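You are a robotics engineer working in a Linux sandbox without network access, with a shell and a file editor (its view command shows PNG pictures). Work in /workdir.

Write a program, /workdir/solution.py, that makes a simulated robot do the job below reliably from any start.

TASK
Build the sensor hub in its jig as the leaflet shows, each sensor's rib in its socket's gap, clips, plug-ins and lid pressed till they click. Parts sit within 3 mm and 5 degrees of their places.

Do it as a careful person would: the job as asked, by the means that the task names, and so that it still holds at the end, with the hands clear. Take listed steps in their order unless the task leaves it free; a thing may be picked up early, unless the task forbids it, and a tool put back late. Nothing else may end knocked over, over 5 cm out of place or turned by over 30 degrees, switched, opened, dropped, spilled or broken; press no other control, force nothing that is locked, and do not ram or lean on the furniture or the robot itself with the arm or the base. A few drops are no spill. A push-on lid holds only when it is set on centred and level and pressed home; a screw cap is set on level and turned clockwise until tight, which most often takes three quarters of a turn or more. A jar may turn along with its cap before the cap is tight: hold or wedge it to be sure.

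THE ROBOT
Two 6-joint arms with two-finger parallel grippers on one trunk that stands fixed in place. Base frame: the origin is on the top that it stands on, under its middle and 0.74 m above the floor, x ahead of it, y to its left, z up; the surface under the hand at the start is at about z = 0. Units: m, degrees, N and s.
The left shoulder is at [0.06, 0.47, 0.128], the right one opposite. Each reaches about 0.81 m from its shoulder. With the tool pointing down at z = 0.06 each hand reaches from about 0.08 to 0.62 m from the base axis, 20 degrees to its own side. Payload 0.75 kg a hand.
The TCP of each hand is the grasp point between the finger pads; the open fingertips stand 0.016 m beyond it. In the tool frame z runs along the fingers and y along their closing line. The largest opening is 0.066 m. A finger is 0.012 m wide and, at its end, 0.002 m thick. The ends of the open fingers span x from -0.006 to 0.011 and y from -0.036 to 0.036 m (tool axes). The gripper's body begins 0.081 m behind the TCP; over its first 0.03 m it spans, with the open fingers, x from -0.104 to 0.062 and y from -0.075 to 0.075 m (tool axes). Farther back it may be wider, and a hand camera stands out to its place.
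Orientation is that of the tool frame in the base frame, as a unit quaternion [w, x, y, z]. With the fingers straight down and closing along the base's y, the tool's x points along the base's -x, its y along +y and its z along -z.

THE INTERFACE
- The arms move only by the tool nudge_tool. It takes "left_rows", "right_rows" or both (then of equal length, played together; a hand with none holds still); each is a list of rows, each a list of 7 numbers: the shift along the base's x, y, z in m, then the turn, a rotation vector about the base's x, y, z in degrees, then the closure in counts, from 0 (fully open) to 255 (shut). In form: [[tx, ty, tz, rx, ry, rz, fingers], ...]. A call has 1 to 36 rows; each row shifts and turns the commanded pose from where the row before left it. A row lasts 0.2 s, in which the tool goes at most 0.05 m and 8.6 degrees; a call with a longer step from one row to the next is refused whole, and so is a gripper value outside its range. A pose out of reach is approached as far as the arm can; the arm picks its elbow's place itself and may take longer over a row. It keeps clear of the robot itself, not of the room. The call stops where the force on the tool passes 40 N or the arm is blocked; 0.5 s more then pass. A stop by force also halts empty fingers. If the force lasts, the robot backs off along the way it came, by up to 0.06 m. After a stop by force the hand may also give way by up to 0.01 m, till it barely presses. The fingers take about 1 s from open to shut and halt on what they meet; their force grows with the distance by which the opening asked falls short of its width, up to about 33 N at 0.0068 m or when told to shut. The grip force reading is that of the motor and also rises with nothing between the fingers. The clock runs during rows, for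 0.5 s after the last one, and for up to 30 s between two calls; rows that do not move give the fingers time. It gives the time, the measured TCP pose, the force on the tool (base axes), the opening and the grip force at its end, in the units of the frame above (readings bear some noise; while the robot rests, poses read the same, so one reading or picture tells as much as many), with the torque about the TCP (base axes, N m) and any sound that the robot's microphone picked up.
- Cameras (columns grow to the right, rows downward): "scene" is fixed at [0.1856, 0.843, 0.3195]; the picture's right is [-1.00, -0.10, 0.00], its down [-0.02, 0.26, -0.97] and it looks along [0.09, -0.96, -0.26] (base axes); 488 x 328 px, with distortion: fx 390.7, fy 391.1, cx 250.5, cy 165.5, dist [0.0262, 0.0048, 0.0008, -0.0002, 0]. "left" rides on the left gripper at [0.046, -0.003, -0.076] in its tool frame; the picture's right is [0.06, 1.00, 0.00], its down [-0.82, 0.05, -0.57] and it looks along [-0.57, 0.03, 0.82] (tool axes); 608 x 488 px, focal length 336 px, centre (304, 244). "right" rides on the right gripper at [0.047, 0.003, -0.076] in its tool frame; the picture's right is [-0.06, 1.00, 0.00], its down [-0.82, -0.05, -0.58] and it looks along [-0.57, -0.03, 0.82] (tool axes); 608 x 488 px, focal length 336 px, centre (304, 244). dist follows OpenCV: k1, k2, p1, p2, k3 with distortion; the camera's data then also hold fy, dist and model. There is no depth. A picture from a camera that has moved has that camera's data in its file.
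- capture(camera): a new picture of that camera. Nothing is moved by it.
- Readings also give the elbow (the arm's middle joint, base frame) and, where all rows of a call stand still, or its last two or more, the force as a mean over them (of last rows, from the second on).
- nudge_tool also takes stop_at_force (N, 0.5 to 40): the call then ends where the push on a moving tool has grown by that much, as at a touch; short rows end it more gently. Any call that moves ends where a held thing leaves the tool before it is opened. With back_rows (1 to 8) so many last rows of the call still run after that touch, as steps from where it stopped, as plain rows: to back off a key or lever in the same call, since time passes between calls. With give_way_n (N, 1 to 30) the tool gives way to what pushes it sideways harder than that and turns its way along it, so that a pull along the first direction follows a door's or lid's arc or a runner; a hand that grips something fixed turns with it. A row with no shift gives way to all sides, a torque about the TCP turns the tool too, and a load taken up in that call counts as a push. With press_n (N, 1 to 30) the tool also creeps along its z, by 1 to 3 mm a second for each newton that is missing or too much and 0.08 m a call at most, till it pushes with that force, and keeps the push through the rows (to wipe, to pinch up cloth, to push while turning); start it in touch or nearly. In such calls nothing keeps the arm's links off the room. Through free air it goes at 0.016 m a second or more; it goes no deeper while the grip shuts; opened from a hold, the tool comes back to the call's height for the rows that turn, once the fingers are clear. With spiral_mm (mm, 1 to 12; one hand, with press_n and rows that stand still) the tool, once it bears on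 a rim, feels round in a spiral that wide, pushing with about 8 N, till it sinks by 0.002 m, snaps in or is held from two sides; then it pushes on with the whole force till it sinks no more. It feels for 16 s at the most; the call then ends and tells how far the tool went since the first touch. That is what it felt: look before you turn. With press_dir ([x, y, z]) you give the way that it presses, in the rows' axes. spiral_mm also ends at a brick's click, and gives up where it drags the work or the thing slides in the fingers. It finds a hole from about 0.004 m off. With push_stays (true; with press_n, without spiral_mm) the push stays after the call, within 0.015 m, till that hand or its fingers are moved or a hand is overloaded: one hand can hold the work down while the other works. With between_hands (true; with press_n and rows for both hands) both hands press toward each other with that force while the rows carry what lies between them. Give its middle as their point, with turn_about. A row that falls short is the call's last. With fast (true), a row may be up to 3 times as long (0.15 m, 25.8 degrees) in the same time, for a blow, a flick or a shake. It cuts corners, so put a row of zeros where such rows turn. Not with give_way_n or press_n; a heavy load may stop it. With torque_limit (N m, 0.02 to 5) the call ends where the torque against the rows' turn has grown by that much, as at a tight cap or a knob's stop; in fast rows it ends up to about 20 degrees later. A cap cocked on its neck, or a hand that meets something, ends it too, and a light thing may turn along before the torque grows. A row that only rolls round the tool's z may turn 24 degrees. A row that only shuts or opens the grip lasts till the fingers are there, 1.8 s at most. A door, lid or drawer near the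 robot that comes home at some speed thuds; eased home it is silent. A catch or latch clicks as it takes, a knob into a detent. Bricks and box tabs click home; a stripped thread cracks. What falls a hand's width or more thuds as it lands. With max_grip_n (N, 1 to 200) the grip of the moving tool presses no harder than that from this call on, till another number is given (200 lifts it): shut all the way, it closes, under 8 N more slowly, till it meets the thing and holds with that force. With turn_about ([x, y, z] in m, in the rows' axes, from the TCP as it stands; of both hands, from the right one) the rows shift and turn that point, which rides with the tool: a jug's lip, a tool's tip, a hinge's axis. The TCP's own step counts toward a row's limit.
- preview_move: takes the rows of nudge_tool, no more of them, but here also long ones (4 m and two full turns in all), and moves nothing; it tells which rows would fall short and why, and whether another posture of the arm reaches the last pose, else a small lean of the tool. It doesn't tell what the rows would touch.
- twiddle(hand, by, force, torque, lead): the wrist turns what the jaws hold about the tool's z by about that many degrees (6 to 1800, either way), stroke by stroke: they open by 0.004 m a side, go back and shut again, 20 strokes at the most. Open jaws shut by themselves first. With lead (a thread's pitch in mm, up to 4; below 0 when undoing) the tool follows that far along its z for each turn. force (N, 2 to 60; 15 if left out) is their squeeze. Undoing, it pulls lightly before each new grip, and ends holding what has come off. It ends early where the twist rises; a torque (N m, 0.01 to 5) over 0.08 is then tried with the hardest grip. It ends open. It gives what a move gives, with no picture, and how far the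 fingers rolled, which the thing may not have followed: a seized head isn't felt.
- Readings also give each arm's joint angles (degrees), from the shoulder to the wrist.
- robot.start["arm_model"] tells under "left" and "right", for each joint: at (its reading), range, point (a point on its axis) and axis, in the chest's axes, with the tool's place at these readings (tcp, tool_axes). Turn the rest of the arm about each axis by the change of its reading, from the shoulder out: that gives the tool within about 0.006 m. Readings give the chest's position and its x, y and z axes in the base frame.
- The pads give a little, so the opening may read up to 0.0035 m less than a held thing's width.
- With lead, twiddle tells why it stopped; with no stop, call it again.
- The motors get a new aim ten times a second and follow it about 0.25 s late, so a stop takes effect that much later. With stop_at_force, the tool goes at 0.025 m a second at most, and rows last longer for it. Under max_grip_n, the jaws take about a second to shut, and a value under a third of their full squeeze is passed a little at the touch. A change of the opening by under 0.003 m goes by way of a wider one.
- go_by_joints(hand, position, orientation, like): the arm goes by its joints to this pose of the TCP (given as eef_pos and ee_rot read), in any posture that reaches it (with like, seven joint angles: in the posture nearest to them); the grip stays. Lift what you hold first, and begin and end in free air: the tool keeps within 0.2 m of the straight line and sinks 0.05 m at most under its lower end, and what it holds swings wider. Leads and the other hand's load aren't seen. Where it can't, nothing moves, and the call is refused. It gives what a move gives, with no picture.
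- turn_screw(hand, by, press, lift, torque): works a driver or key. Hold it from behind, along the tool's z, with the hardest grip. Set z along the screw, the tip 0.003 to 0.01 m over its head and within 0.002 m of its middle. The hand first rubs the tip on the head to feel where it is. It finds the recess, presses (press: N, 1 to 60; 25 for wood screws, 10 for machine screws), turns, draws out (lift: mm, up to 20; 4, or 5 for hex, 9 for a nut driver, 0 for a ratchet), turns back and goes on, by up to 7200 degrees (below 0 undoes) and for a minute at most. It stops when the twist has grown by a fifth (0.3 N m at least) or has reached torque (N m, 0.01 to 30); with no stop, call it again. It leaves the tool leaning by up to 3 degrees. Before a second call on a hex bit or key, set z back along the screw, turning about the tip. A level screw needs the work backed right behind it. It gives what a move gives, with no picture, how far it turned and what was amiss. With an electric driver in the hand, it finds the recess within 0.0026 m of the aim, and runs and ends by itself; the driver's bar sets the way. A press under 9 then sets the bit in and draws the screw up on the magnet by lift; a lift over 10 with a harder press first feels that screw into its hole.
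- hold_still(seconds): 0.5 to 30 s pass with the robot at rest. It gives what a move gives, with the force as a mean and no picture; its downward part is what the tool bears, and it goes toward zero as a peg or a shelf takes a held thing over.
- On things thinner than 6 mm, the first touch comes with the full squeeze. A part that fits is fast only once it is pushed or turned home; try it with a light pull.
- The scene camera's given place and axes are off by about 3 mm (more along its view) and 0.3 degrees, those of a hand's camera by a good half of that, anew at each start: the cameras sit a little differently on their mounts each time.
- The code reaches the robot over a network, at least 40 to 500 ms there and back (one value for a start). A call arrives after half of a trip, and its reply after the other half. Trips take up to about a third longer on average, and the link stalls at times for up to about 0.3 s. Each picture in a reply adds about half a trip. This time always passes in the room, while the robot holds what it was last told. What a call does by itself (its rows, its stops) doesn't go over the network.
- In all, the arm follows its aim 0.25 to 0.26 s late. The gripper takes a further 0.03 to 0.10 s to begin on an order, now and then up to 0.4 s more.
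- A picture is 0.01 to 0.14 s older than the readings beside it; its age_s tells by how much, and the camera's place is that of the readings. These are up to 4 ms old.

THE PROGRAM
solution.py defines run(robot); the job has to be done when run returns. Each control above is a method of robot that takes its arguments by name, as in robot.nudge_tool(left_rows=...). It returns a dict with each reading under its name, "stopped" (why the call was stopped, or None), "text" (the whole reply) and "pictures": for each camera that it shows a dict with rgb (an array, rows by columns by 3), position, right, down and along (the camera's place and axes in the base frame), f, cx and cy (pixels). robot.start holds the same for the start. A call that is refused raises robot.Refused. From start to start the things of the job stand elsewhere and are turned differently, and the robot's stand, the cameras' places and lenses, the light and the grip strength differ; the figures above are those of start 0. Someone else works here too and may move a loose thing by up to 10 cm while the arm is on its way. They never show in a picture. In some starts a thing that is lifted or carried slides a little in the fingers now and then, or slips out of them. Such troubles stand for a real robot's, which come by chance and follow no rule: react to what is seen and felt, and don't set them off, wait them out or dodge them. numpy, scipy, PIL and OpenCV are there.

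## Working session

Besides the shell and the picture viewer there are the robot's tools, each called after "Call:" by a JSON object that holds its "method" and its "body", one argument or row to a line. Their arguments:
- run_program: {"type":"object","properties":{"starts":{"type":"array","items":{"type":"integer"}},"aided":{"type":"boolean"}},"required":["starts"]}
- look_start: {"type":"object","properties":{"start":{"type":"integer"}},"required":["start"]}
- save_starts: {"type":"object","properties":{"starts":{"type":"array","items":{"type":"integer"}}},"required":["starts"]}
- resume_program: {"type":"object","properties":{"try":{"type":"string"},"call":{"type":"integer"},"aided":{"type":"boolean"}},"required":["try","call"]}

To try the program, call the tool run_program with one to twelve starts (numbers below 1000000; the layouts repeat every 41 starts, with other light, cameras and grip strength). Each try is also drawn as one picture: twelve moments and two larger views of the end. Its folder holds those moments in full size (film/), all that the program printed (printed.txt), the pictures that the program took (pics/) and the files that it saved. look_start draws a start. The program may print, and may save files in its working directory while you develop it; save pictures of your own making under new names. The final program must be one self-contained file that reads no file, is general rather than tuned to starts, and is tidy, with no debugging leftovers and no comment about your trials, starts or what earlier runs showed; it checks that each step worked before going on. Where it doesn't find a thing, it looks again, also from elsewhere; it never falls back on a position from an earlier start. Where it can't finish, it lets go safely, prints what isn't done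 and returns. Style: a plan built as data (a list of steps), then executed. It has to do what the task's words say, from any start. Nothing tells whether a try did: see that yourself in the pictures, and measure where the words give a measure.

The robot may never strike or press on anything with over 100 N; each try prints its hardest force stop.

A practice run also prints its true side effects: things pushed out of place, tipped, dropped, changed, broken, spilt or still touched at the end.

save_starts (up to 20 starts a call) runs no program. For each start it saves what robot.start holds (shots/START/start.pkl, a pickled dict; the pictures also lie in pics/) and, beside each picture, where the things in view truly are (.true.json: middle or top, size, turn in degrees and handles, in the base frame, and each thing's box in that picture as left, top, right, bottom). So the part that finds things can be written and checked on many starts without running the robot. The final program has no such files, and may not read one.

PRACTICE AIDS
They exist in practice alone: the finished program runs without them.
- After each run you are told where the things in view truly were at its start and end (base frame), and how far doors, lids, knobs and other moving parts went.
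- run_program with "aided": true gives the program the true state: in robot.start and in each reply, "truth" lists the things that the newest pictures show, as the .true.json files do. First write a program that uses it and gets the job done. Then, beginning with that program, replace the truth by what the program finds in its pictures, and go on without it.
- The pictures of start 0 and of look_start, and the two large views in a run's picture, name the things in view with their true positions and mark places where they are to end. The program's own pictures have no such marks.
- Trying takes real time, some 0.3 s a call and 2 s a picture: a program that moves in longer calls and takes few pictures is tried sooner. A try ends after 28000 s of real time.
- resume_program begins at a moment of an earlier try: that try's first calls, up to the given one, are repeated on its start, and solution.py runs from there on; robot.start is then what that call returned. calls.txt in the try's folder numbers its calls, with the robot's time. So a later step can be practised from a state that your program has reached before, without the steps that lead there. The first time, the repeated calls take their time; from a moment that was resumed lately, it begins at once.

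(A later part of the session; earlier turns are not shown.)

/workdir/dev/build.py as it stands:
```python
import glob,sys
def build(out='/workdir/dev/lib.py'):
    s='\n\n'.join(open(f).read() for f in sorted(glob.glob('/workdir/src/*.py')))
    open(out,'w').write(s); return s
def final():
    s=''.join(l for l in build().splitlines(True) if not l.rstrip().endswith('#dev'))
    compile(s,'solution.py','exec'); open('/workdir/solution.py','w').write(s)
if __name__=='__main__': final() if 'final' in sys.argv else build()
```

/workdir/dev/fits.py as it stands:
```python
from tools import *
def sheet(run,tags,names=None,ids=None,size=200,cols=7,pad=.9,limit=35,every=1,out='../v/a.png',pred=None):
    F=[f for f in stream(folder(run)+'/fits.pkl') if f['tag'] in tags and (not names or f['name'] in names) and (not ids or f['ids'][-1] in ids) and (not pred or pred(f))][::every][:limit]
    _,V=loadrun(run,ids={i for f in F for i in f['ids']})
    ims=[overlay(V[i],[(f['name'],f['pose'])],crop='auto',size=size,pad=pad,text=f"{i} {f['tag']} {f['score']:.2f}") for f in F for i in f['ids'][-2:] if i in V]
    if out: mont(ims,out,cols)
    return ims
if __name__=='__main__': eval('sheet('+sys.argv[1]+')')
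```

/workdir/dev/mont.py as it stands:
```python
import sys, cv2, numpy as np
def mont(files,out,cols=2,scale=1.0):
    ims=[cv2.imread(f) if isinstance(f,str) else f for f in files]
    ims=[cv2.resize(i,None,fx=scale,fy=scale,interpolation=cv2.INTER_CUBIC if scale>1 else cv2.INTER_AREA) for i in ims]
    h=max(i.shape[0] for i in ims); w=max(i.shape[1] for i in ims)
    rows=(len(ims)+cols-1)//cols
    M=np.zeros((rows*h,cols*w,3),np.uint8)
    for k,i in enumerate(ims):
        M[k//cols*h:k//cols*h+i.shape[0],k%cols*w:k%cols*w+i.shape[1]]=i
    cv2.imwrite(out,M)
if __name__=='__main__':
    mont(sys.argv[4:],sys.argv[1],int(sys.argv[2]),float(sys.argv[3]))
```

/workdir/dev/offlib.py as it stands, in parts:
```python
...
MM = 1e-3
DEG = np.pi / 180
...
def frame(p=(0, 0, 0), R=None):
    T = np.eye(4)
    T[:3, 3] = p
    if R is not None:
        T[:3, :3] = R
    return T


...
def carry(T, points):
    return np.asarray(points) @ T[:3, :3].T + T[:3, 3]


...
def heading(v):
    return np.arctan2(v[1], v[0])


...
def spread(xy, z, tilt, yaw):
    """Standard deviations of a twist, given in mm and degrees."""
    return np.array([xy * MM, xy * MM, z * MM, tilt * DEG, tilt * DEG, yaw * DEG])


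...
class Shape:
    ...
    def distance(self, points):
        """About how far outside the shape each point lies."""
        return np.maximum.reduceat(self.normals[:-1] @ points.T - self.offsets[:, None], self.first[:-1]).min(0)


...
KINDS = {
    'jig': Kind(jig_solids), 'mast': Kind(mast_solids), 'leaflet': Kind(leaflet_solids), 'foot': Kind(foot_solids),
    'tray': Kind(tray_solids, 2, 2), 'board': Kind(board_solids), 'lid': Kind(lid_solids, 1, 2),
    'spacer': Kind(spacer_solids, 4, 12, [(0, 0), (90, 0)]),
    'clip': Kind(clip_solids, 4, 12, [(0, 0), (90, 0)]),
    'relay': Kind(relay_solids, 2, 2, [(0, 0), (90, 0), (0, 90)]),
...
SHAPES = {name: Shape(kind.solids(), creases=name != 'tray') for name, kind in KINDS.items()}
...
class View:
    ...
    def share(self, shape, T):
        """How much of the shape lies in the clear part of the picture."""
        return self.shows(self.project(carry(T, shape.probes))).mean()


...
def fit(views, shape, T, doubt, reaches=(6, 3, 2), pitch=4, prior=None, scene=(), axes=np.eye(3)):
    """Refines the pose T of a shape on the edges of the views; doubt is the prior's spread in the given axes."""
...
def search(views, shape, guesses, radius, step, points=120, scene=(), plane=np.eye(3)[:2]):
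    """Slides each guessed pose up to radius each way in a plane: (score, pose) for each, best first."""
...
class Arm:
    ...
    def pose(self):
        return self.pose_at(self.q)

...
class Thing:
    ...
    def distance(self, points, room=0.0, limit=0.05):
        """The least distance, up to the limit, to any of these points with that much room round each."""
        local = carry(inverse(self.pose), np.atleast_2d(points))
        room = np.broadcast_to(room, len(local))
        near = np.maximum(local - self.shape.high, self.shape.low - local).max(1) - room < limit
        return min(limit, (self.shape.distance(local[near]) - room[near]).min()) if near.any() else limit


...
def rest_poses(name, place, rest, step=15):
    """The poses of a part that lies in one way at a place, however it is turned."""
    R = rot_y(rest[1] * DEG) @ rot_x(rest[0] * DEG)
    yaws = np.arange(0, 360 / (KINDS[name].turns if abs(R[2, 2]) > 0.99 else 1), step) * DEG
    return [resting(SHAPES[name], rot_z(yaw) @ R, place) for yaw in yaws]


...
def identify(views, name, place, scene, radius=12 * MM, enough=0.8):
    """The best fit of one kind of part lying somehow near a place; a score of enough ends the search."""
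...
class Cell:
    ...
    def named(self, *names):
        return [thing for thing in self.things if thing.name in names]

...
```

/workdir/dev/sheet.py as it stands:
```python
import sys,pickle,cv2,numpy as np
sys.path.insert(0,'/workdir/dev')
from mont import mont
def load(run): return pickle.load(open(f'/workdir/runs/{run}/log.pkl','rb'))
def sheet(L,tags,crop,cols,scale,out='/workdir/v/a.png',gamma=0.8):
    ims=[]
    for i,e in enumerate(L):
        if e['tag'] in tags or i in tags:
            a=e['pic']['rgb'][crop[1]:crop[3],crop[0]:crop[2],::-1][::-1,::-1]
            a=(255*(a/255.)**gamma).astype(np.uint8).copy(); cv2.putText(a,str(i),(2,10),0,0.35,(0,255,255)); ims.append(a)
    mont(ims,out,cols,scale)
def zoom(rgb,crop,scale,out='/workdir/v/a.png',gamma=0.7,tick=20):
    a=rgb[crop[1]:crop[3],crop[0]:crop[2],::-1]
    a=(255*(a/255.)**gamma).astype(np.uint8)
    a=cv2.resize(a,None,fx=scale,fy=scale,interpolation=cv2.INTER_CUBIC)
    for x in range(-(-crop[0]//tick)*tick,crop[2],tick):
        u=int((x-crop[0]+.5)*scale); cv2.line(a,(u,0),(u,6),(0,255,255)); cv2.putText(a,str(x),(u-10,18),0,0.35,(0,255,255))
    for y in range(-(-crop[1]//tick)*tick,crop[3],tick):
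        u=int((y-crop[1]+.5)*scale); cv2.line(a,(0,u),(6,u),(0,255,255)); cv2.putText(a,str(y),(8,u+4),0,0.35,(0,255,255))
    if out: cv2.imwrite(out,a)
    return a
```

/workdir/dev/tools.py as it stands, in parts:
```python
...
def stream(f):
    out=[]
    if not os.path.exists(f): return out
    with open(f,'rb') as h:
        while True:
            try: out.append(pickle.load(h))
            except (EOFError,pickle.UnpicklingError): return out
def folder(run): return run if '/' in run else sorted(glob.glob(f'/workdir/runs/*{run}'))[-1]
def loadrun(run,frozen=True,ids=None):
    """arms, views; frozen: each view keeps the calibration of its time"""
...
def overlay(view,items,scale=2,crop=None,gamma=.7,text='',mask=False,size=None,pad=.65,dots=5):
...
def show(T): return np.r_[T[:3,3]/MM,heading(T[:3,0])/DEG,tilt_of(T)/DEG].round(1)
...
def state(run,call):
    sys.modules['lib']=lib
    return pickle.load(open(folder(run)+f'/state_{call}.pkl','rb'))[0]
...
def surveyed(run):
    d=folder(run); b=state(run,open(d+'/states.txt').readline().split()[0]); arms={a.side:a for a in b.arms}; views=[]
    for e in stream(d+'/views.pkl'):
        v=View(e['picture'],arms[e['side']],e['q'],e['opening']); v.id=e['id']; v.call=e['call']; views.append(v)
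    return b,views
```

View /workdir/v/a.png

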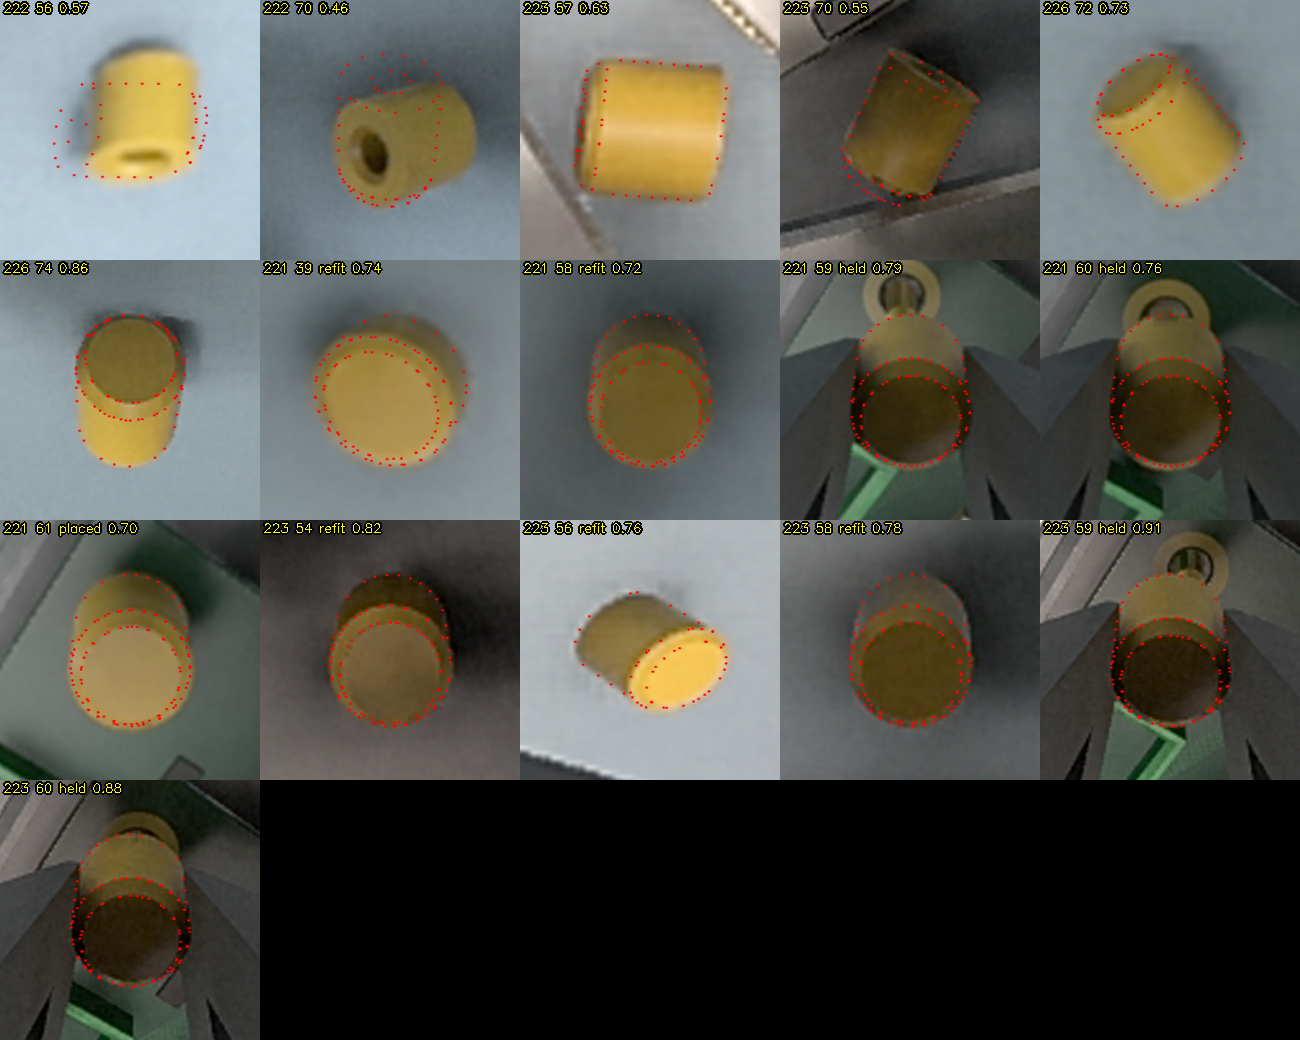

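```bash
cd /workdir && grep -v "^    c[0-9]* t\|preview\|arrived" runs/025_start222/log.txt | awk '/view 69/{p=1} p' | head -40 | cut -c1-150; cat src/50_bench.py; sed -n 1,139p src/10_solids.py | grep -n "def shades" -A12
```

```text
    c339 view 69
  anchor 0.771 375 [-0.6  -0.42 -0.59  0.   -0.12  0.16]
PLACED clip 0.757 [-0.28  0.75  0.7  -0.44  0.13 -0.1 ]
CHECKPOINT 339 Step(part='clip', on='jig', at=(56, 36, 28.700000000000003), entry=9.5, clicks=True)
MOVE clip [505.12 223.65   6.41] left  10.4 13 [20. 20.]
    c342 view 70
  refit clip 1 0.464 [ 0.82 -0.12  0.28  0.23 -0.07 -1.22]
SETBACK the clip is not where it was
    c346 view 71
    c348 view 72
    c350 view 73
  spot [510. 235.   0.] 3 {'clip': 0.51}
  spot [588. 232.   0.] 3 {}
  spot [576. 292.   0.] 2 {}
  spot [579. 259.   0.] 3 {}
  spot [483.  76.   0.] 1 {}
    c352 view 74
    c354 view 75
    c356 view 76
    c358 view 77
    c360 view 78
    c362 view 79
    c364 view 80
    c366 view 81
    c368 view 82
    c370 view 83
    c372 view 84
    c375 view 85
    c377 view 86
    c379 view 87
    c382 view 88
    c384 view 89
    c386 view 90
    c389 view 91
    c391 view 92
    c393 view 93
    c395 view 94
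    c397 view 95
    c399 view 96
    c401 view 97
# ---------------------------------------------------------------------------- the bench

class Thing:
    """Something on the bench, in a hand or in the hub."""

    def __init__(self, name, pose):
        self.name, self.shape, self.pose = name, SHAPES[name], pose

    @property
    def middle(self):
        return carry(self.pose, self.shape.middle)

    def distance(self, points, room=0.0, limit=0.05):
        """The least distance, up to the limit, to any of these points with that much room round each."""
        local = carry(inverse(self.pose), np.atleast_2d(points))
        room = np.broadcast_to(room, len(local))
        near = np.maximum(local - self.shape.high, self.shape.low - local).max(1) - room < limit
        return min(limit, (self.shape.distance(local[near]) - room[near]).min()) if near.any() else limit


def clearance(things, points, needs, limit):
    """How far, up to the limit, these points keep from the bench and the things, beyond what each needs."""
    gaps = (cdist([thing.middle for thing in things], points) - needs).min(1)
    near = [thing for thing, gap in zip(things, gaps) if gap < thing.shape.radius + limit]
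    return min([(points[:, 2] - needs).min(), limit] + [thing.distance(points, needs, limit) for thing in near])


def outlook(arm, bearing, radius, height, spin, lean):
    """A tool pose by its bearing from the shoulder, the camera's turn from there, and the lean that way."""
    bearing, spin = arm.inward * bearing * DEG, arm.inward * spin * DEG
    place = np.r_[arm.shoulder[:2], height] + radius * rot_z(bearing)[:, 0]
    return frame(place, rot_z(bearing + spin) @ rot_y(-lean * DEG) @ DOWNWARD)


WORK_MIDDLE = (0.25, 0, 0)
LANDMARKS = ('jig', 'board', 'lid', 'tray')
BENCH_X, BENCH_Y = (-0.24, 0.78), (-0.59, 0.59)
133:    def shades(self, up):
134-        """Log colour of each face under light from above; the last is the background's."""
135-        return self.colours + np.log(0.68 + 0.32 * np.r_[self.normals[:-1] @ up, 1])[:, None]
136-
137-    def distance(self, points):
138-        """About how far outside the shape each point lies."""
139-        return np.maximum.reduceat(self.normals[:-1] @ points.T - self.offsets[:, None], self.first[:-1]).min(0)
```

```bash
cd /workdir/dev && cat > t1.py <<'E'
from tools import *
b,views=surveyed('025_start222')
place=np.array([.510,.235,0])
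ch=[v for v in views if v.id in (71,72,73)]
shape=SHAPES['clip']; res=[]
for rest in KINDS['clip'].rests:
    for s,T in search(ch,shape,rest_poses('clip',place,rest),12*MM,1.5*MM,50,[]):
        f=fit(ch,shape,T,spread(4,1,6,10),(5,3,2),2.5)
        res.append(f); print(rest,round(s,3),round(heading(T[:3,2])/DEG),round(f.score,2),f.count,round(f.merit),round(heading(f.pose[:3,2])/DEG),show(f.pose))
res.sort(key=lambda f:-f.score)
ims=[overlay(v,[('clip',f.pose)],crop='auto',size=300,pad=1.0,dots=8,text=f'{f.score:.2f}') for f in res[:2] for v in ch]
mont(ims,'../v/a.png',3)
E
python3 t1.py
```

```text
(0, 0) 0.365 0 0.52 277 18 168 [510.6 232.2  -2.3   1.1  18.6]
(0, 0) 0.364 0 0.56 278 31 -64 [508.6 232.6   0.3  13.3  21.8]
(90, 0) 0.518 120 0.51 183 10 130 [ 513.5  226.2    7.  -140.3   99.8]
(90, 0) 0.516 60 0.51 191 11 45 [506.2 225.3   5.9 134.4  79. ]
(90, 0) 0.515 45 0.5 188 10 44 [506.1 225.4   5.9 133.9  79.7]
(90, 0) 0.502 105 0.42 192 -6 108 [ 510.2  225.     6.8 -162.1   97.3]
(90, 0) 0.499 75 0.42 195 -7 68 [504.6 224.8   6.3 158.3  96.2]
(90, 0) 0.495 -30 0.47 192 4 -38 [504.  235.3   6.8  51.9  95. ]
(90, 0) 0.488 90 0.38 205 -15 88 [507.2 223.4   6.  178.1  84.8]
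(90, 0) 0.481 30 0.49 195 7 42 [505.8 225.7   5.6 131.6  79.9]
(90, 0) 0.479 150 0.5 185 10 140 [ 514.3  227.1    6.9 -129.7  100.3]
(90, 0) 0.474 -165 0.46 180 1 -164 [515.6 235.4   6.9 -73.6  96.6]
(90, 0) 0.474 0 0.33 198 -24 5 [502.  229.2   6.6  95.4  90.1]
(90, 0) 0.467 165 0.43 192 -3 169 [ 516.3  231.3    6.3 -101.    99.5]
(90, 0) 0.467 15 0.37 196 -15 30 [503.4 226.    5.9 120.1  96.3]
(90, 0) 0.462 135 0.53 188 15 134 [ 513.8  226.5    7.2 -135.9  100.4]
(90, 0) 0.459 180 0.47 188 4 -166 [516.  235.    6.5 -75.8  98.6]
(90, 0) 0.443 -15 0.37 192 -15 -21 [502.5 233.    7.1  69.3  93.7]
(90, 0) 0.441 -45 0.5 194 9 -46 [504.7 235.8   6.7  44.4  95.9]
(90, 0) 0.434 -120 0.47 172 3 -136 [515.2 234.7   6.1 -46.2 100.4]
(90, 0) 0.427 -60 0.56 208 23 -56 [504.9 236.8   6.7  34.   67.4]
(90, 0) 0.425 -135 0.49 183 7 -139 [515.4 234.2   5.7 -49.   98.5]
(90, 0) 0.424 -150 0.48 185 6 -141 [515.4 233.9   5.8 -50.3  96.8]
(90, 0) 0.42 -75 0.56 210 23 -59 [505.2 237.1   6.8  31.2  68.4]
(90, 0) 0.414 -105 0.36 190 -16 -120 [514.1 236.1   6.1 -30.4  96.5]
(90, 0) 0.398 -90 0.4 199 -10 -89 [509.1 238.    8.    1.4  97.5]
```

View /workdir/v/a.png

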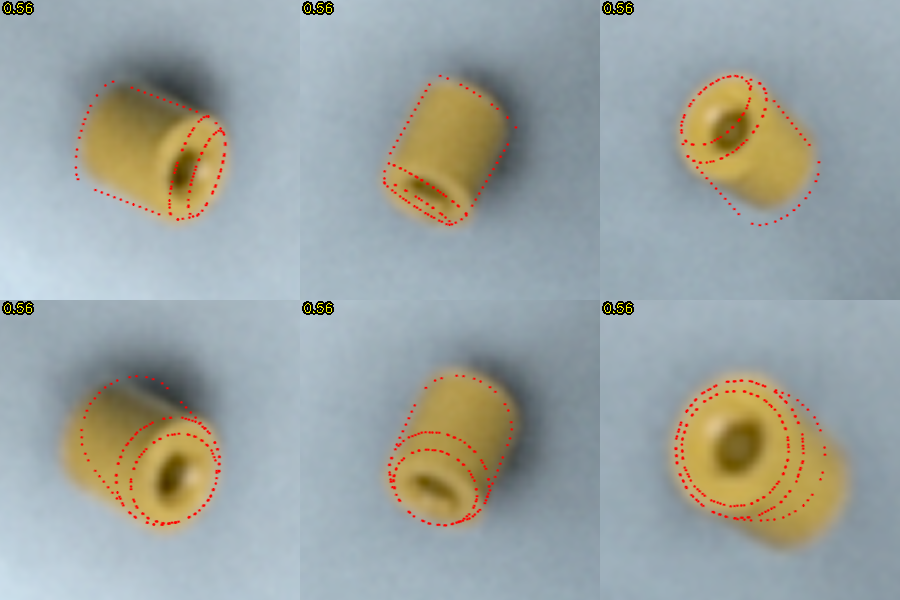

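```bash
cd /workdir/dev && cat > t1.py <<'E'
from tools import *
b,views=surveyed('025_start222')
place=np.array([.510,.235,0])
for ids in ((71,72,73),(111,110,109,120),(56,57)):
  ch=[v for v in views if v.id in ids]
  shape=SHAPES['clip']; res=[]
  for rest in [(110,0),(125,0),(140,0)]:
    for s,T in search(ch,shape,rest_poses('clip',place,rest),12*MM,1.5*MM,50,[])[:2]:
        f=fit(ch,shape,T,spread(4,1,6,10),(5,3,2),2.5)
        res.append(f); print(rest,round(s,3),round(heading(T[:3,2])/DEG),round(f.score,2),f.count,round(f.merit),round(heading(f.pose[:3,2])/DEG),show(f.pose), (carry(f.pose,shape.corners)[:,2].min()/MM).round(1))
E
python3 t1.py; cat ../src/65_grasps.py
```

```text
(110, 0) 0.514 135 0.7 205 51 129 [ 512.5  226.6   11.3 -142.4  123.2] -1.2
(110, 0) 0.501 120 0.69 205 48 128 [ 512.4  226.6   11.1 -144.6  122.8] -1.3
(125, 0) 0.548 135 0.83 202 77 125 [ 511.3  227.4   13.3 -144.6  136.5] -1.1
(125, 0) 0.529 120 0.84 205 79 125 [ 511.3  227.5   13.4 -149.   137. ] -1.0
(140, 0) 0.527 135 0.84 199 79 124 [ 511.2  227.6   13.7 -144.6  138.8] -0.9
(140, 0) 0.524 -15 0.51 206 12 -30 [504.9 232.7  16.3  63.4 140.5] 1.5
(110, 0) 0.585 120 0.69 157 38 123 [ 512.2  226.1   11.2 -144.6  121.5] -1.0
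(110, 0) 0.562 105 0.64 172 33 117 [ 511.8  225.8   11.1 -154.2  124.6] -1.6
(125, 0) 0.595 120 0.74 180 53 126 [ 511.9  226.9   12.9 -141.1  129. ] -0.5
(125, 0) 0.59 135 0.73 182 50 127 [ 512.1  226.8   12.7 -146.4  128.7] -0.6
(140, 0) 0.61 120 0.74 187 55 123 [ 510.9  227.9   14.  -142.5  141.4] -0.8
(140, 0) 0.593 105 0.72 185 50 117 [ 510.7  227.9   14.2 -156.7  144. ] -0.8
(110, 0) 0.541 -15 0.63 117 21 -11 [502.2 232.   10.8  79.6 108.5] 0.7
(110, 0) 0.517 0 0.67 104 23 -8 [502.6 231.9  10.7  82.4 111.6] 0.1
(125, 0) 0.557 -150 0.39 97 -6 -149 [512.5 234.2  12.7 -59.  128.7] -0.6
(125, 0) 0.544 135 0.81 112 40 123 [ 510.8  227.2   13.3 -145.3  136.9] -1.1
(140, 0) 0.535 -135 0.35 110 -11 -124 [513.5 235.   14.9 -37.3 137.1] 0.5
(140, 0) 0.531 45 0.54 98 9 66 [505.2 228.1  15.7 145.7 151.4] 0.2
# ---------------------------------------------------------------------------- choosing grasps

# The part's axis along which the fingers close, its width there, and the middle and half size of the face for the pads.
Grip = namedtuple('Grip', 'axis width middle half')
GRIPS = {
    'spacer': [Grip(0, 12.7, (0, 0, 8), (3, 4.8)), Grip(2, 13.1, (0, 0, 6.5), (3, 3))],
    'clip': [Grip(0, 13, (0, 0, 8), (3, 5)), Grip(2, 14.7, (0, 0, 7.3), (3, 3))],
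    'relay': [Grip(1, 15, (0, 0, 15), (10, 9)), Grip(0, 20, (0, 0, 15), (7.5, 9)), Grip(2, 24, (0, 0, 12), (10, 7.5))],
    'fuse': [Grip(1, 4.8, (0, 0, 14), (9, 5)), Grip(0, 19, (0, 0, 14.5), (2, 4.5)), Grip(2, 19, (0, 0, 9.5), (4, 1.5))],
    'block': [Grip(1, 14.1, (0, 0, 12.5), (12, 5.5)), Grip(0, 25, (0, 0, 12.5), (7, 5.5)), Grip(2, 19.2, (0, 0, 9.6), (12, 2))],
    'sensor': [Grip(1, 10, (-5, 0, 8.5), (5, 4)), Grip(0, 20, (0, 0, 8.5), (5, 4))],
    'board': [Grip(1, 16, (*HEATSINK, 12), (11, 9)), Grip(0, 22, (*HEATSINK, 13), (8, 9))],
    'lid': [Grip(1, 34.3, (0, 0, 53.5), (12, 7.5))],
}
RIMS = {'relay': 5.9, 'fuse': 6.5, 'block': 5.9, 'sensor': 3.6}     # how deep a part sits in its socket
FREEBOARD = 3                                                       # how far the fingers keep above a rim, to press home
PAD = np.array([3.1, 0, 12]) * MM
CAMERA = np.array([46, 0, -110]) * MM      # about where it looks from just before a grasp
FINGER_END = np.array([(x, 0, FINGER[1, 0]) for x in FINGER[1, 1:3]]) * MM

Stance = namedtuple('Stance', 'cost tool gap')
Move = namedtuple('Move', 'cost arm hold width start end')


def alike(name, T):
    """All the poses in which a part looks as at T."""
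    turns = KINDS[name].turns
    return [T @ frame(R=rot_z(2 * np.pi * k / turns)) for k in range(turns)]


def families(name, T):
    """Those poses, grouped by which way is up in the part."""
    return [alike(name, T)] if abs(T[2, 2]) > 0.99 else [[P] for P in alike(name, T)]


def holds(name, start, end, spared, skew):
    """Ways to hold a part with the fingers above the ground at both poses: cost, its pose in the tool, its width.

    So many mm above the part's foot at the end are spared.  With a skew the fingers come at that angle
    to the part's faces, and turn it as they shut.
    """
    ups = start[2, :3], end[2, :3]
    for grip, side, angle in itertools.product(GRIPS[name], (-1, 1), np.arange(0, 360, 10) * DEG):
        y, (across, along) = side * np.eye(3)[grip.axis], np.delete(np.eye(3), grip.axis, 0)
        z = np.sin(angle) * across - np.cos(angle) * along
        askew = max(abs(y @ up) for up in ups)
        if askew > 0.45 or max(z @ up for up in ups) > -np.cos(58 * DEG):
            continue
        R, middle = np.c_[np.cross(y, z), y, z], np.array(grip.middle) * MM
        tool = frame(middle - R @ PAD, R)
        for up, above in zip(ups, (0.3 * MM, max(spared, 0.3) * MM)):
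            short = (SHAPES[name].corners @ up).min() + above - (carry(tool, FINGER_END) @ up).min()
            tool = shifted(tool, max(short, 0) * (up - (up @ y) * y))
        face = [middle + (a * grip.half[0] * across + b * grip.half[1] * along) * MM
                for a, b in itertools.product(np.linspace(-0.9, 0.9, 10), repeat=2)]
        x, _, depth = carry(inverse(tool), face).T / MM
        covered = (depth < FINGER[1, 0]) & (x > np.interp(depth, *FINGER.T[:2])) & (x < np.interp(depth, *FINGER.T[:3:2]))
        area = 4 * np.prod(grip.half) * covered.mean()
        if area > 10:
            hold = inverse(frame(middle, from_rotvec(skew * ups[0])) @ frame(-middle) @ tool)
            width = 2 * np.abs(carry(hold, SHAPES[name].corners)[:, 1]).max() if skew else grip.width * MM
            ends_unseen = name in MARKS and abs(unit(carry(tool, CAMERA))[2]) < 0.5
            yield 40 / area + (askew / 0.2) ** 2 + 2 * ends_unseen, hold, width


def postures(arm, tools):
    """Those of the tool poses that the arm reaches, easiest first: cost, pose, joint angles."""
    found = []
    for T in tools:
        q, reached = arm.joints_for(T)
        if reached and arm.joints_for(raised(T, 0.025))[1]:
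            strain = np.r_[JOINT_RANGE[0] - q, q - JOINT_RANGE[1], (20 * DEG - q[2]) * 0.6] / (15 * DEG) + 1
            strain = np.maximum(strain, 0)
            tried = sum(norm(P[:3, 3] - T[:3, 3]) < 0.012 and angle_between(P, T) < 16 * DEG for P in arm.tried)
            lean = (np.pi - tilt_of(T)) / (30 * DEG)
            found.append((lean ** 2 + 2 * strain @ strain + 0.05 * abs(q[5]) + 1.5 * tried, T, q))
    return sorted(found, key=lambda entry: entry[0])


def best_stance(arm, name, choices, hold, width, things):
    """Of the postures, the one that is easiest and leaves most room, with the gap to keep on each side of the part."""
    best = Stance(np.inf, None, 0)
    lifts = np.outer((2.5 * MM, 9 * MM, 20 * MM), UP)[:, None]
    for cost, T, q in choices:
        for gap in np.array([5.5, 3.5, 2]) * MM:
            if cost + crampedness(gap) >= best.cost - 0.05:
                break
            points, needs = arm.body(q, width + 2 * gap)
            swept = [tip + (0, side * (width / 2 + y), 0) for tip in FINGER_END for side in (-1, 1) for y in np.arange(MM, gap, MM)]
            room = min(clearance(things + [Thing(name, T @ hold)], np.concatenate(points + lifts), np.tile(needs, 3), 4 * MM),
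                       clearance(things, carry(T, swept) + lifts[0], 0, 3 * MM) * 4 / 3)
            if cost + crampedness(room) < best.cost - 0.05 and arm.allows(T, width + 2 * gap):
                best = Stance(cost + crampedness(room), T, gap)
    return best


def crampedness(room):
    return max(4 * MM / room - 1, 0) if room > 0.3 * MM else np.inf


def plan_move(arms, name, start, end, things, spared=0, skew=0):
    """The best way to carry a part from one pose to another in one grasp, or None."""
    options, best = [], None
    near = [arm for arm in arms if max(norm(T[:3, 3] - arm.shoulder) for T in (start, end)) < 0.83]
    for starts, ends in itertools.product(families(name, start), families(name, end)):
        for (cost, hold, width), arm in itertools.product(holds(name, starts[0], ends[0], spared, skew), near):
            first = postures(arm, [T @ inverse(hold) for T in starts])
            last = first and postures(arm, [T @ inverse(hold) for T in ends])
            if last:
                options.append((cost + first[0][0] + last[0][0], Move(cost, arm, hold, width, first, last)))
    for least, move in sorted(options, key=lambda entry: entry[0]):
        if best and least > best.cost - 0.3:
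            break
        first = best_stance(move.arm, name, move.start, move.hold, move.width, things)
        if first.cost < np.inf:
            last = best_stance(move.arm, name, move.end, move.hold, move.width, things)
            cost = move.cost + first.cost + last.cost
            if cost < (best.cost if best else np.inf):
                best = move._replace(cost=cost, start=first, end=last)
    return best


def free_spot(arm, near, things, size=0):
    """A spot on the bare bench with room round it, in easy reach and not far from a place."""
    spots = [outlook(arm, bearing, radius, 0, 0, 0)[:3, 3]
             for bearing in range(-4, 90, 3) for radius in np.arange(0.32, 0.53, 0.025)]
    posts = np.outer((0.003, 0.08), UP)
    room = lambda spot: min(thing.distance(spot + posts, (0, 0.07), 0.07 + size) for thing in things)
    return max(spots, key=lambda spot: room(spot) - 0.05 * norm(spot - near))


def plan_detour(arms, name, start, end, things, spared):
    """The first move of a way by a free spot, where the part is set down and grasped anew, or None.

    Its cost is that of the whole way.  Where two moves won't do, it is one that turns the part over.
    """
    spots = [free_spot(arm, start[:3, 3], things) for arm in arms if norm(start[:3, 3] - arm.shoulder) < 0.75]
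    for rest in KINDS[name].rests[:1 if name == 'fuse' else 3]:
        stops = [T for spot in spots for T in rest_poses(name, spot, rest, 45)]
        onward = [cost_of(plan_move(arms, name, T, end, things, spared), 30) for T in stops]
        best = None
        for k in np.argsort(onward):
            if onward[k] + 3 < cost_of(best):
                move = plan_move(arms, name, start, stops[k], things)
                if cost_of(move) + onward[k] + 2 < cost_of(best):
                    best = move._replace(cost=move.cost + onward[k] + 2)
        if best:
            return best
    return None


def plan_shift(arms, part, things):
    """A move that takes a part, as it lies, out of a cramped place to a free spot, or None."""
    arm = min(arms, key=lambda arm: norm(arm.shoulder - part.middle))
    spot = free_spot(arm, part.middle, things + [part], part.shape.radius)
    R = rot_z(heading(spot - arm.shoulder) - heading(part.middle - arm.shoulder)) @ part.pose[:3, :3]
    skews = (0, 12, -12, 24, -24, 36, -36, 48, -48) if part.name in SMALL else (0,)
    moves = (plan_move(arms, part.name, part.pose, resting(part.shape, R, spot), things, skew=skew * DEG) for skew in skews)
    return next(filter(None, moves), None)


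def plan_landing(arm, things):
    """A pose at which to set down what is held, lying as nearly as it did as the hand allows, or None."""
    part = arm.held
    spots = [free_spot(arm, arm.pose[:3, 3], things, part.shape.radius)] + [part.middle * (1, 1, 0)] * (part.name not in SMALL)
    axis = (part.pose @ inverse(arm.hold))[:3, 1]
    for tip in np.array([0, 12, -12, 24, -24, 40, -40]) * DEG:
        turns = [rot_z(yaw * DEG) @ from_rotvec(tip * axis) @ part.pose[:3, :3] for yaw in range(0, 360, 20)]
        for _, T, q in postures(arm, [resting(part.shape, R, spot) @ inverse(arm.hold) for R in turns for spot in spots]):
            points, needs = arm.body(q, arm.opening + 8 * MM)
            covered = Thing(part.name, T @ arm.hold).distance([thing.middle * (1, 1, 0) for thing in things]) < 0.015
            if not covered and clearance(things, points + 4 * MM * UP, needs, 4 * MM) > 2 * MM and arm.allows(T):
                return T @ arm.hold
    return None


def cost_of(move, otherwise=np.inf):
    return move.cost if move else otherwise
```

```bash
cd /workdir && for p in "224 86" "227 145" "230 89"; do set -- $p; echo == $1; grep -v "^    c[0-9]* t\|preview\|arrived" runs/025_start$1/log.txt | grep -B4 -A16 "view $2\$" | cut -c1-150 | grep -v "{}$"; cat runs/025_start$1/states.txt | tail -2; done
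```

```text
== 224
  lowered [-0.68  0.14  0.63]
  gripped 11.9 12.7 [0.15 0.27 0.64]
DROP spacer 15 26 [329.22  -6.74  97.99]
SETBACK dropped spacer
    c293 view 86
    c295 view 87
    c297 view 88
  spot [549. 109.   0.] 1 {'spacer': 0.33}
  spot [543. -65.   0.] 1 {'spacer': 0.44}
  spot [552.  76.   0.] 1 {'spacer': 0.3}
  spot [336.  16.  14.] 3 {'spacer': 0.56}
  spot [273. -65.  14.] 2 {'spacer': 0.8}
  spot [336.  52.  14.] 3 {'spacer': 0.71}
  spot [357. -80.  11.] 3 {'spacer': 0.35}
  spot [252. -86.  11.] 1 {'spacer': 0.36}
  spot [354.  91.  11.] 3 {'spacer': 0.33}
  spot [336. -44.  14.] 3 {'spacer': 0.31}
202 452.5 Step(part='spacer', on='jig', at=(56, 36, 14.0), entry=24, clicks=False)
933 1530.9 end
== 227
  lowered [ 0.58 -0.63 -1.02]
  gripped 14 15 [-0.17  0.23 -0.91]
DROP relay 20 24 [327.05  31.96  94.32]
SETBACK dropped relay
    c675 view 145
    c677 view 146
    c679 view 147
  refit fuse 2 0.876 [-0.07  0.03 -0.48 -0.72  0.71 -0.22]
  spot [324.  28.  29.] 3 {'relay': 0.61}
645 1177.8 Step(part='relay', on='board', at=(-30, 32, 1.6), entry=5.9, clicks=True)
1202 2019.0 end
== 230
  lowered [-0.14 -0.47 -0.93]
  gripped 12.8 14.1 [-0.19  0.19 -0.85]
DROP block 18 35 [ 238.26 -129.42   98.6 ]
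SETBACK dropped block
    c519 view 89
    c521 view 90
    c523 view 91
  refit sensor 3 0.737 [ 0.24 -0.21 -0.17 -0.72 -0.06 -0.44]
  refit sensor 2 0.722 [ 0.04 -0.   -0.2  -0.28 -1.31  0.38]
  spot [ 240. -125.    0.] 3 {'block': 0.51}
498 993.4 Step(part='block', on='board', at=(-20, -32, 1.6), entry=5.9, clicks=True)
669 1503.7 end
```

```bash
cd /workdir/dev && cat > t3.py <<'E'
from tools import *
CASES=[('222',339,(71,72,73),'clip',(510,235,0)),('224',202,(86,87,88),'spacer',(336,16,14)),('227',645,(145,146,147),'relay',(324,28,29)),('230',498,(89,90,91),'block',(240,-125,0))]
ims=[]
for run,call,ids,name,place in CASES:
    b=state('025_start'+run,call); _,V=loadrun('025_start'+run,ids=set(ids)); ch=list(V.values()); place=np.array(place)*MM
    arms={a.side:a for a in b.arms}
    for v in ch: v.arm.cast=arms[v.arm.side].cast
    scene=[t for t in b.things if t.name!=name or t in b.fixed]
    t=time.time(); f=identify(ch,name,place,scene); print(run,'plain',f.score,f.count,show(f.pose),time.time()-t)
    near=[t for t in scene if t.distance(place)<.04]
    g=fit(ch,SHAPES[name],f.pose,spread(4,4,15,15),(8,5,3,2),2.5,scene=near); print('  relaxed',g.score,g.count,show(g.pose))
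    best=g
    for rest in [(30,0),(60,0),(120,0),(150,0),(0,30),(0,60),(0,120),(0,150)]:
        r=[]
        for s,T in search(ch,SHAPES[name],rest_poses(name,place,rest,20),12*MM,1.5*MM,50,[])[:2]:
            r.append(fit(ch,SHAPES[name],T,spread(4,4,15,15),(8,5,3,2),2.5,scene=near))
        h=max(r,key=lambda f:f.merit); print('  ',rest,round(h.score,2),h.count,show(h.pose))
        best=max(best,h,key=lambda f:f.merit)
    print(time.time()-t)
    ims+=[overlay(v,[(name,best.pose)],crop='auto',size=260,pad=1.0,dots=8,text=f'{run} {best.score:.2f}') for v in ch]
mont(ims,'../v/a.png',6)
E
python3 t3.py
```

```text
222 plain 0.5088269594723605 191 [506.2 225.3   5.9 134.4  79. ] 0.2617003917694092
  relaxed 0.4405767216917755 187 [506.3 225.4   5.6 132.5  77.7]
   (30, 0) 0.79 239 [506.1 234.9   3.6  29.1  45.2]
   (60, 0) 0.78 240 [505.8 235.4   3.7  34.5  48.4]
   (120, 0) 0.85 201 [ 511.3  227.5   13.6 -150.6  137.9]
   (150, 0) 0.86 205 [ 511.   227.5   13.9 -148.7  139.1]
   (0, 30) 0.77 237 [505.9 235.    3.5 -69.7  46.3]
   (0, 60) 0.79 236 [505.7 235.2   3.9 -61.9  47.5]
   (0, 120) 0.84 210 [511.2 227.5  13.5 -60.7 138.2]
   (0, 150) 0.85 205 [511.1 227.6  13.8 -55.2 139.1]
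1.5715672969818115
224 plain 0.5619474347612049 164 [334.2  14.1  13.4  -0.6   0. ] 0.2284538745880127
  relaxed 0.6125573646053263 164 [334.2  14.1  13.1  -4.8   0.5]
   (30, 0) 0.6 159 [335.9  15.7  13.8 -27.1  11.1]
   (60, 0) 0.58 148 [337.6  12.5  14.5 -89.3  18.7]
   (120, 0) 0.54 155 [ 334.5   13.9   27.  -138.   160.8]
   (150, 0) 0.62 155 [334.   14.1  26.4  96.2 174.5]
   (0, 30) 0.62 142 [ 336.    16.3   12.7 -143.8   11.3]
   (0, 60) 0.43 157 [ 339.6   22.1   17.3 -115.9   48.9]
   (0, 120) 0.44 154 [340.3  18.5  26.8  46.4 105.3]
   (0, 150) 0.64 147 [ 334.2   14.2   25.8 -120.   173.1]
1.4360287189483643
227 plain 0.6095735562423498 290 [324.9  33.5  29.4  90.4   0.6] 0.6123261451721191
  relaxed 0.884358034759741 341 [327.3  32.2  35.1  91.6  10.3]
   (30, 0) 0.79 342 [331.   32.2  35.8 -89.3  18.9]
   (60, 0) 0.41 358 [325.9  46.5  36.1   3.3  59.2]
   (120, 0) 0.52 291 [323.7  45.2  49.7   9.  127.1]
   (150, 0) 0.66 256 [321.   34.1  56.3  90.5 153.9]
   (0, 30) 0.57 329 [326.6  41.6  38.3 -82.   22.7]
   (0, 60) 0.5 358 [314.9  36.   42.   -3.1  57.9]
   (0, 120) 0.48 287 [324.8  23.2  50.9 -88.7 120.2]
   (0, 150) 0.56 254 [324.5  31.8  54.3 -83.5 151.4]
2.0601065158843994
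230 plain 0.5074209596528816 282 [ 244.3 -121.6   12.9 -159.5   99.2] 0.9134807586669922
  relaxed 0.49908610383556606 282 [ 244.1 -121.8   13.6 -152.9  101.7]
   (30, 0) 0.42 388 [ 249.5 -115.5    6.6   49.6   16.4]
   (60, 0) 0.29 488 [ 255.9 -122.3   12.3 -116.7   78.2]
   (120, 0) 0.32 436 [ 251.8 -124.5   18.7 -150.9  120.4]
   (150, 0) 0.54 314 [ 247.7 -118.9   24.8 -127.5  171. ]
   (0, 30) 0.58 436 [ 251.6 -113.8    6.7 -130.4   38.9]
   (0, 60) 0.49 386 [ 245.8 -120.7    7.8   51.    55. ]
   (0, 120) 0.79 337 [ 244.4 -122.5   20.7 -130.4  140.8]
   (0, 150) 0.79 337 [ 244.4 -122.5   20.8 -130.4  140.9]
2.611858367919922
```

View /workdir/v/a.png

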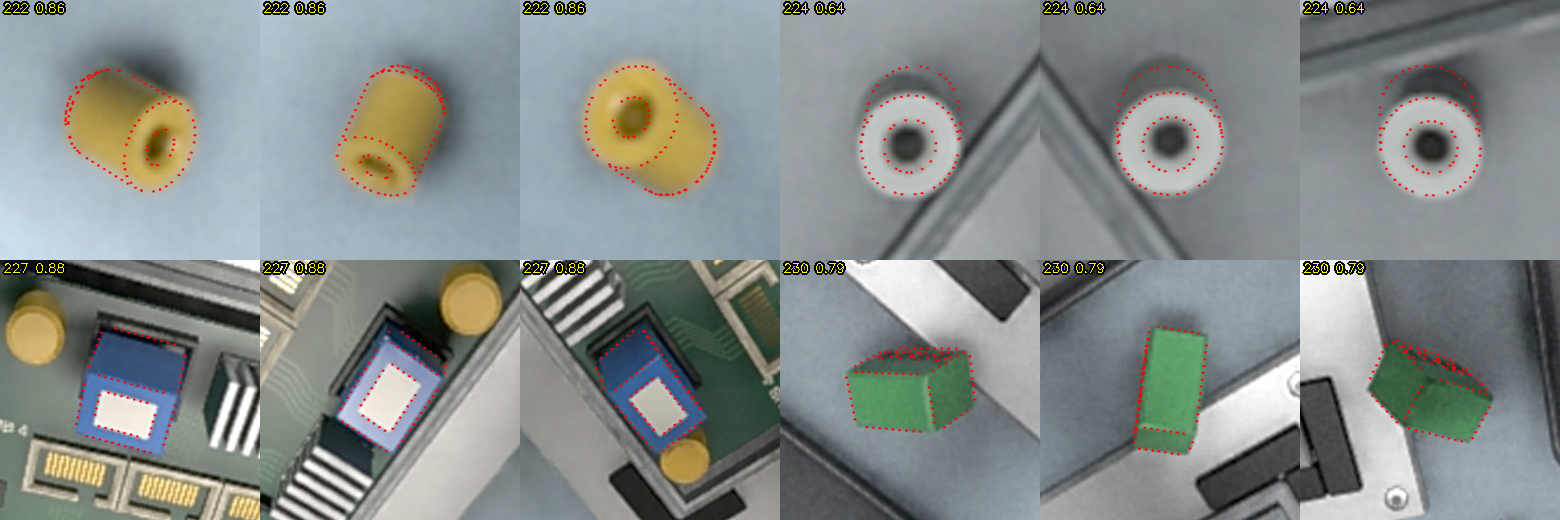

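```bash
cd /workdir/dev && cat > t2.py <<'E'
from fits import *
ims=[]
run='025_start224'
b=state(run,202); _,V=loadrun(run,ids={86,87,88})
for t in b.named('spacer'):
    if t in b.fixed:
        ims+=[overlay(v,[('spacer',t.pose)],crop='auto',size=200,pad=.75,dots=900,text='seated') for v in V.values() if v.share(t.shape,t.pose)>.9][:2]
T=frame((.3342,.0141,.0135)); ims+=[overlay(v,[('spacer',T)],crop='auto',size=200,pad=.75,dots=900,text='dropped') for v in V.values()][:2]
F=[f for f in stream(folder(run)+'/fits.pkl') if f['name']=='spacer' and f['tag'] in('refit',)][:14]
_,V=loadrun(run,ids={i for f in F for i in f['ids']})
ims+=[overlay(V[f['ids'][0]],[('spacer',f['pose'])],crop='auto',size=200,pad=.75,dots=900,text=f"{f['ids'][0]} {f['score']:.2f}") for f in F]
for run in sorted(glob.glob('/workdir/runs/02[2-5]_start*')):
    if run.endswith('224'): continue
    F=[f for f in stream(run+'/fits.pkl') if f['name']=='spacer' and f['tag'] in('refit',) and abs(f['pose'][2,2])<.5][:3]
    if not F: continue
    _,V=loadrun(run,ids={i for f in F for i in f['ids']})
    ims+=[overlay(V[f['ids'][0]],[('spacer',f['pose'])],crop='auto',size=200,pad=.75,dots=900,text=f"{run[-3:]} {f['ids'][0]} {f['score']:.2f}") for f in F]
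mont(ims[:28],'../v/a.png',7)
E
python3 t2.py
```

```text
(no output)
```

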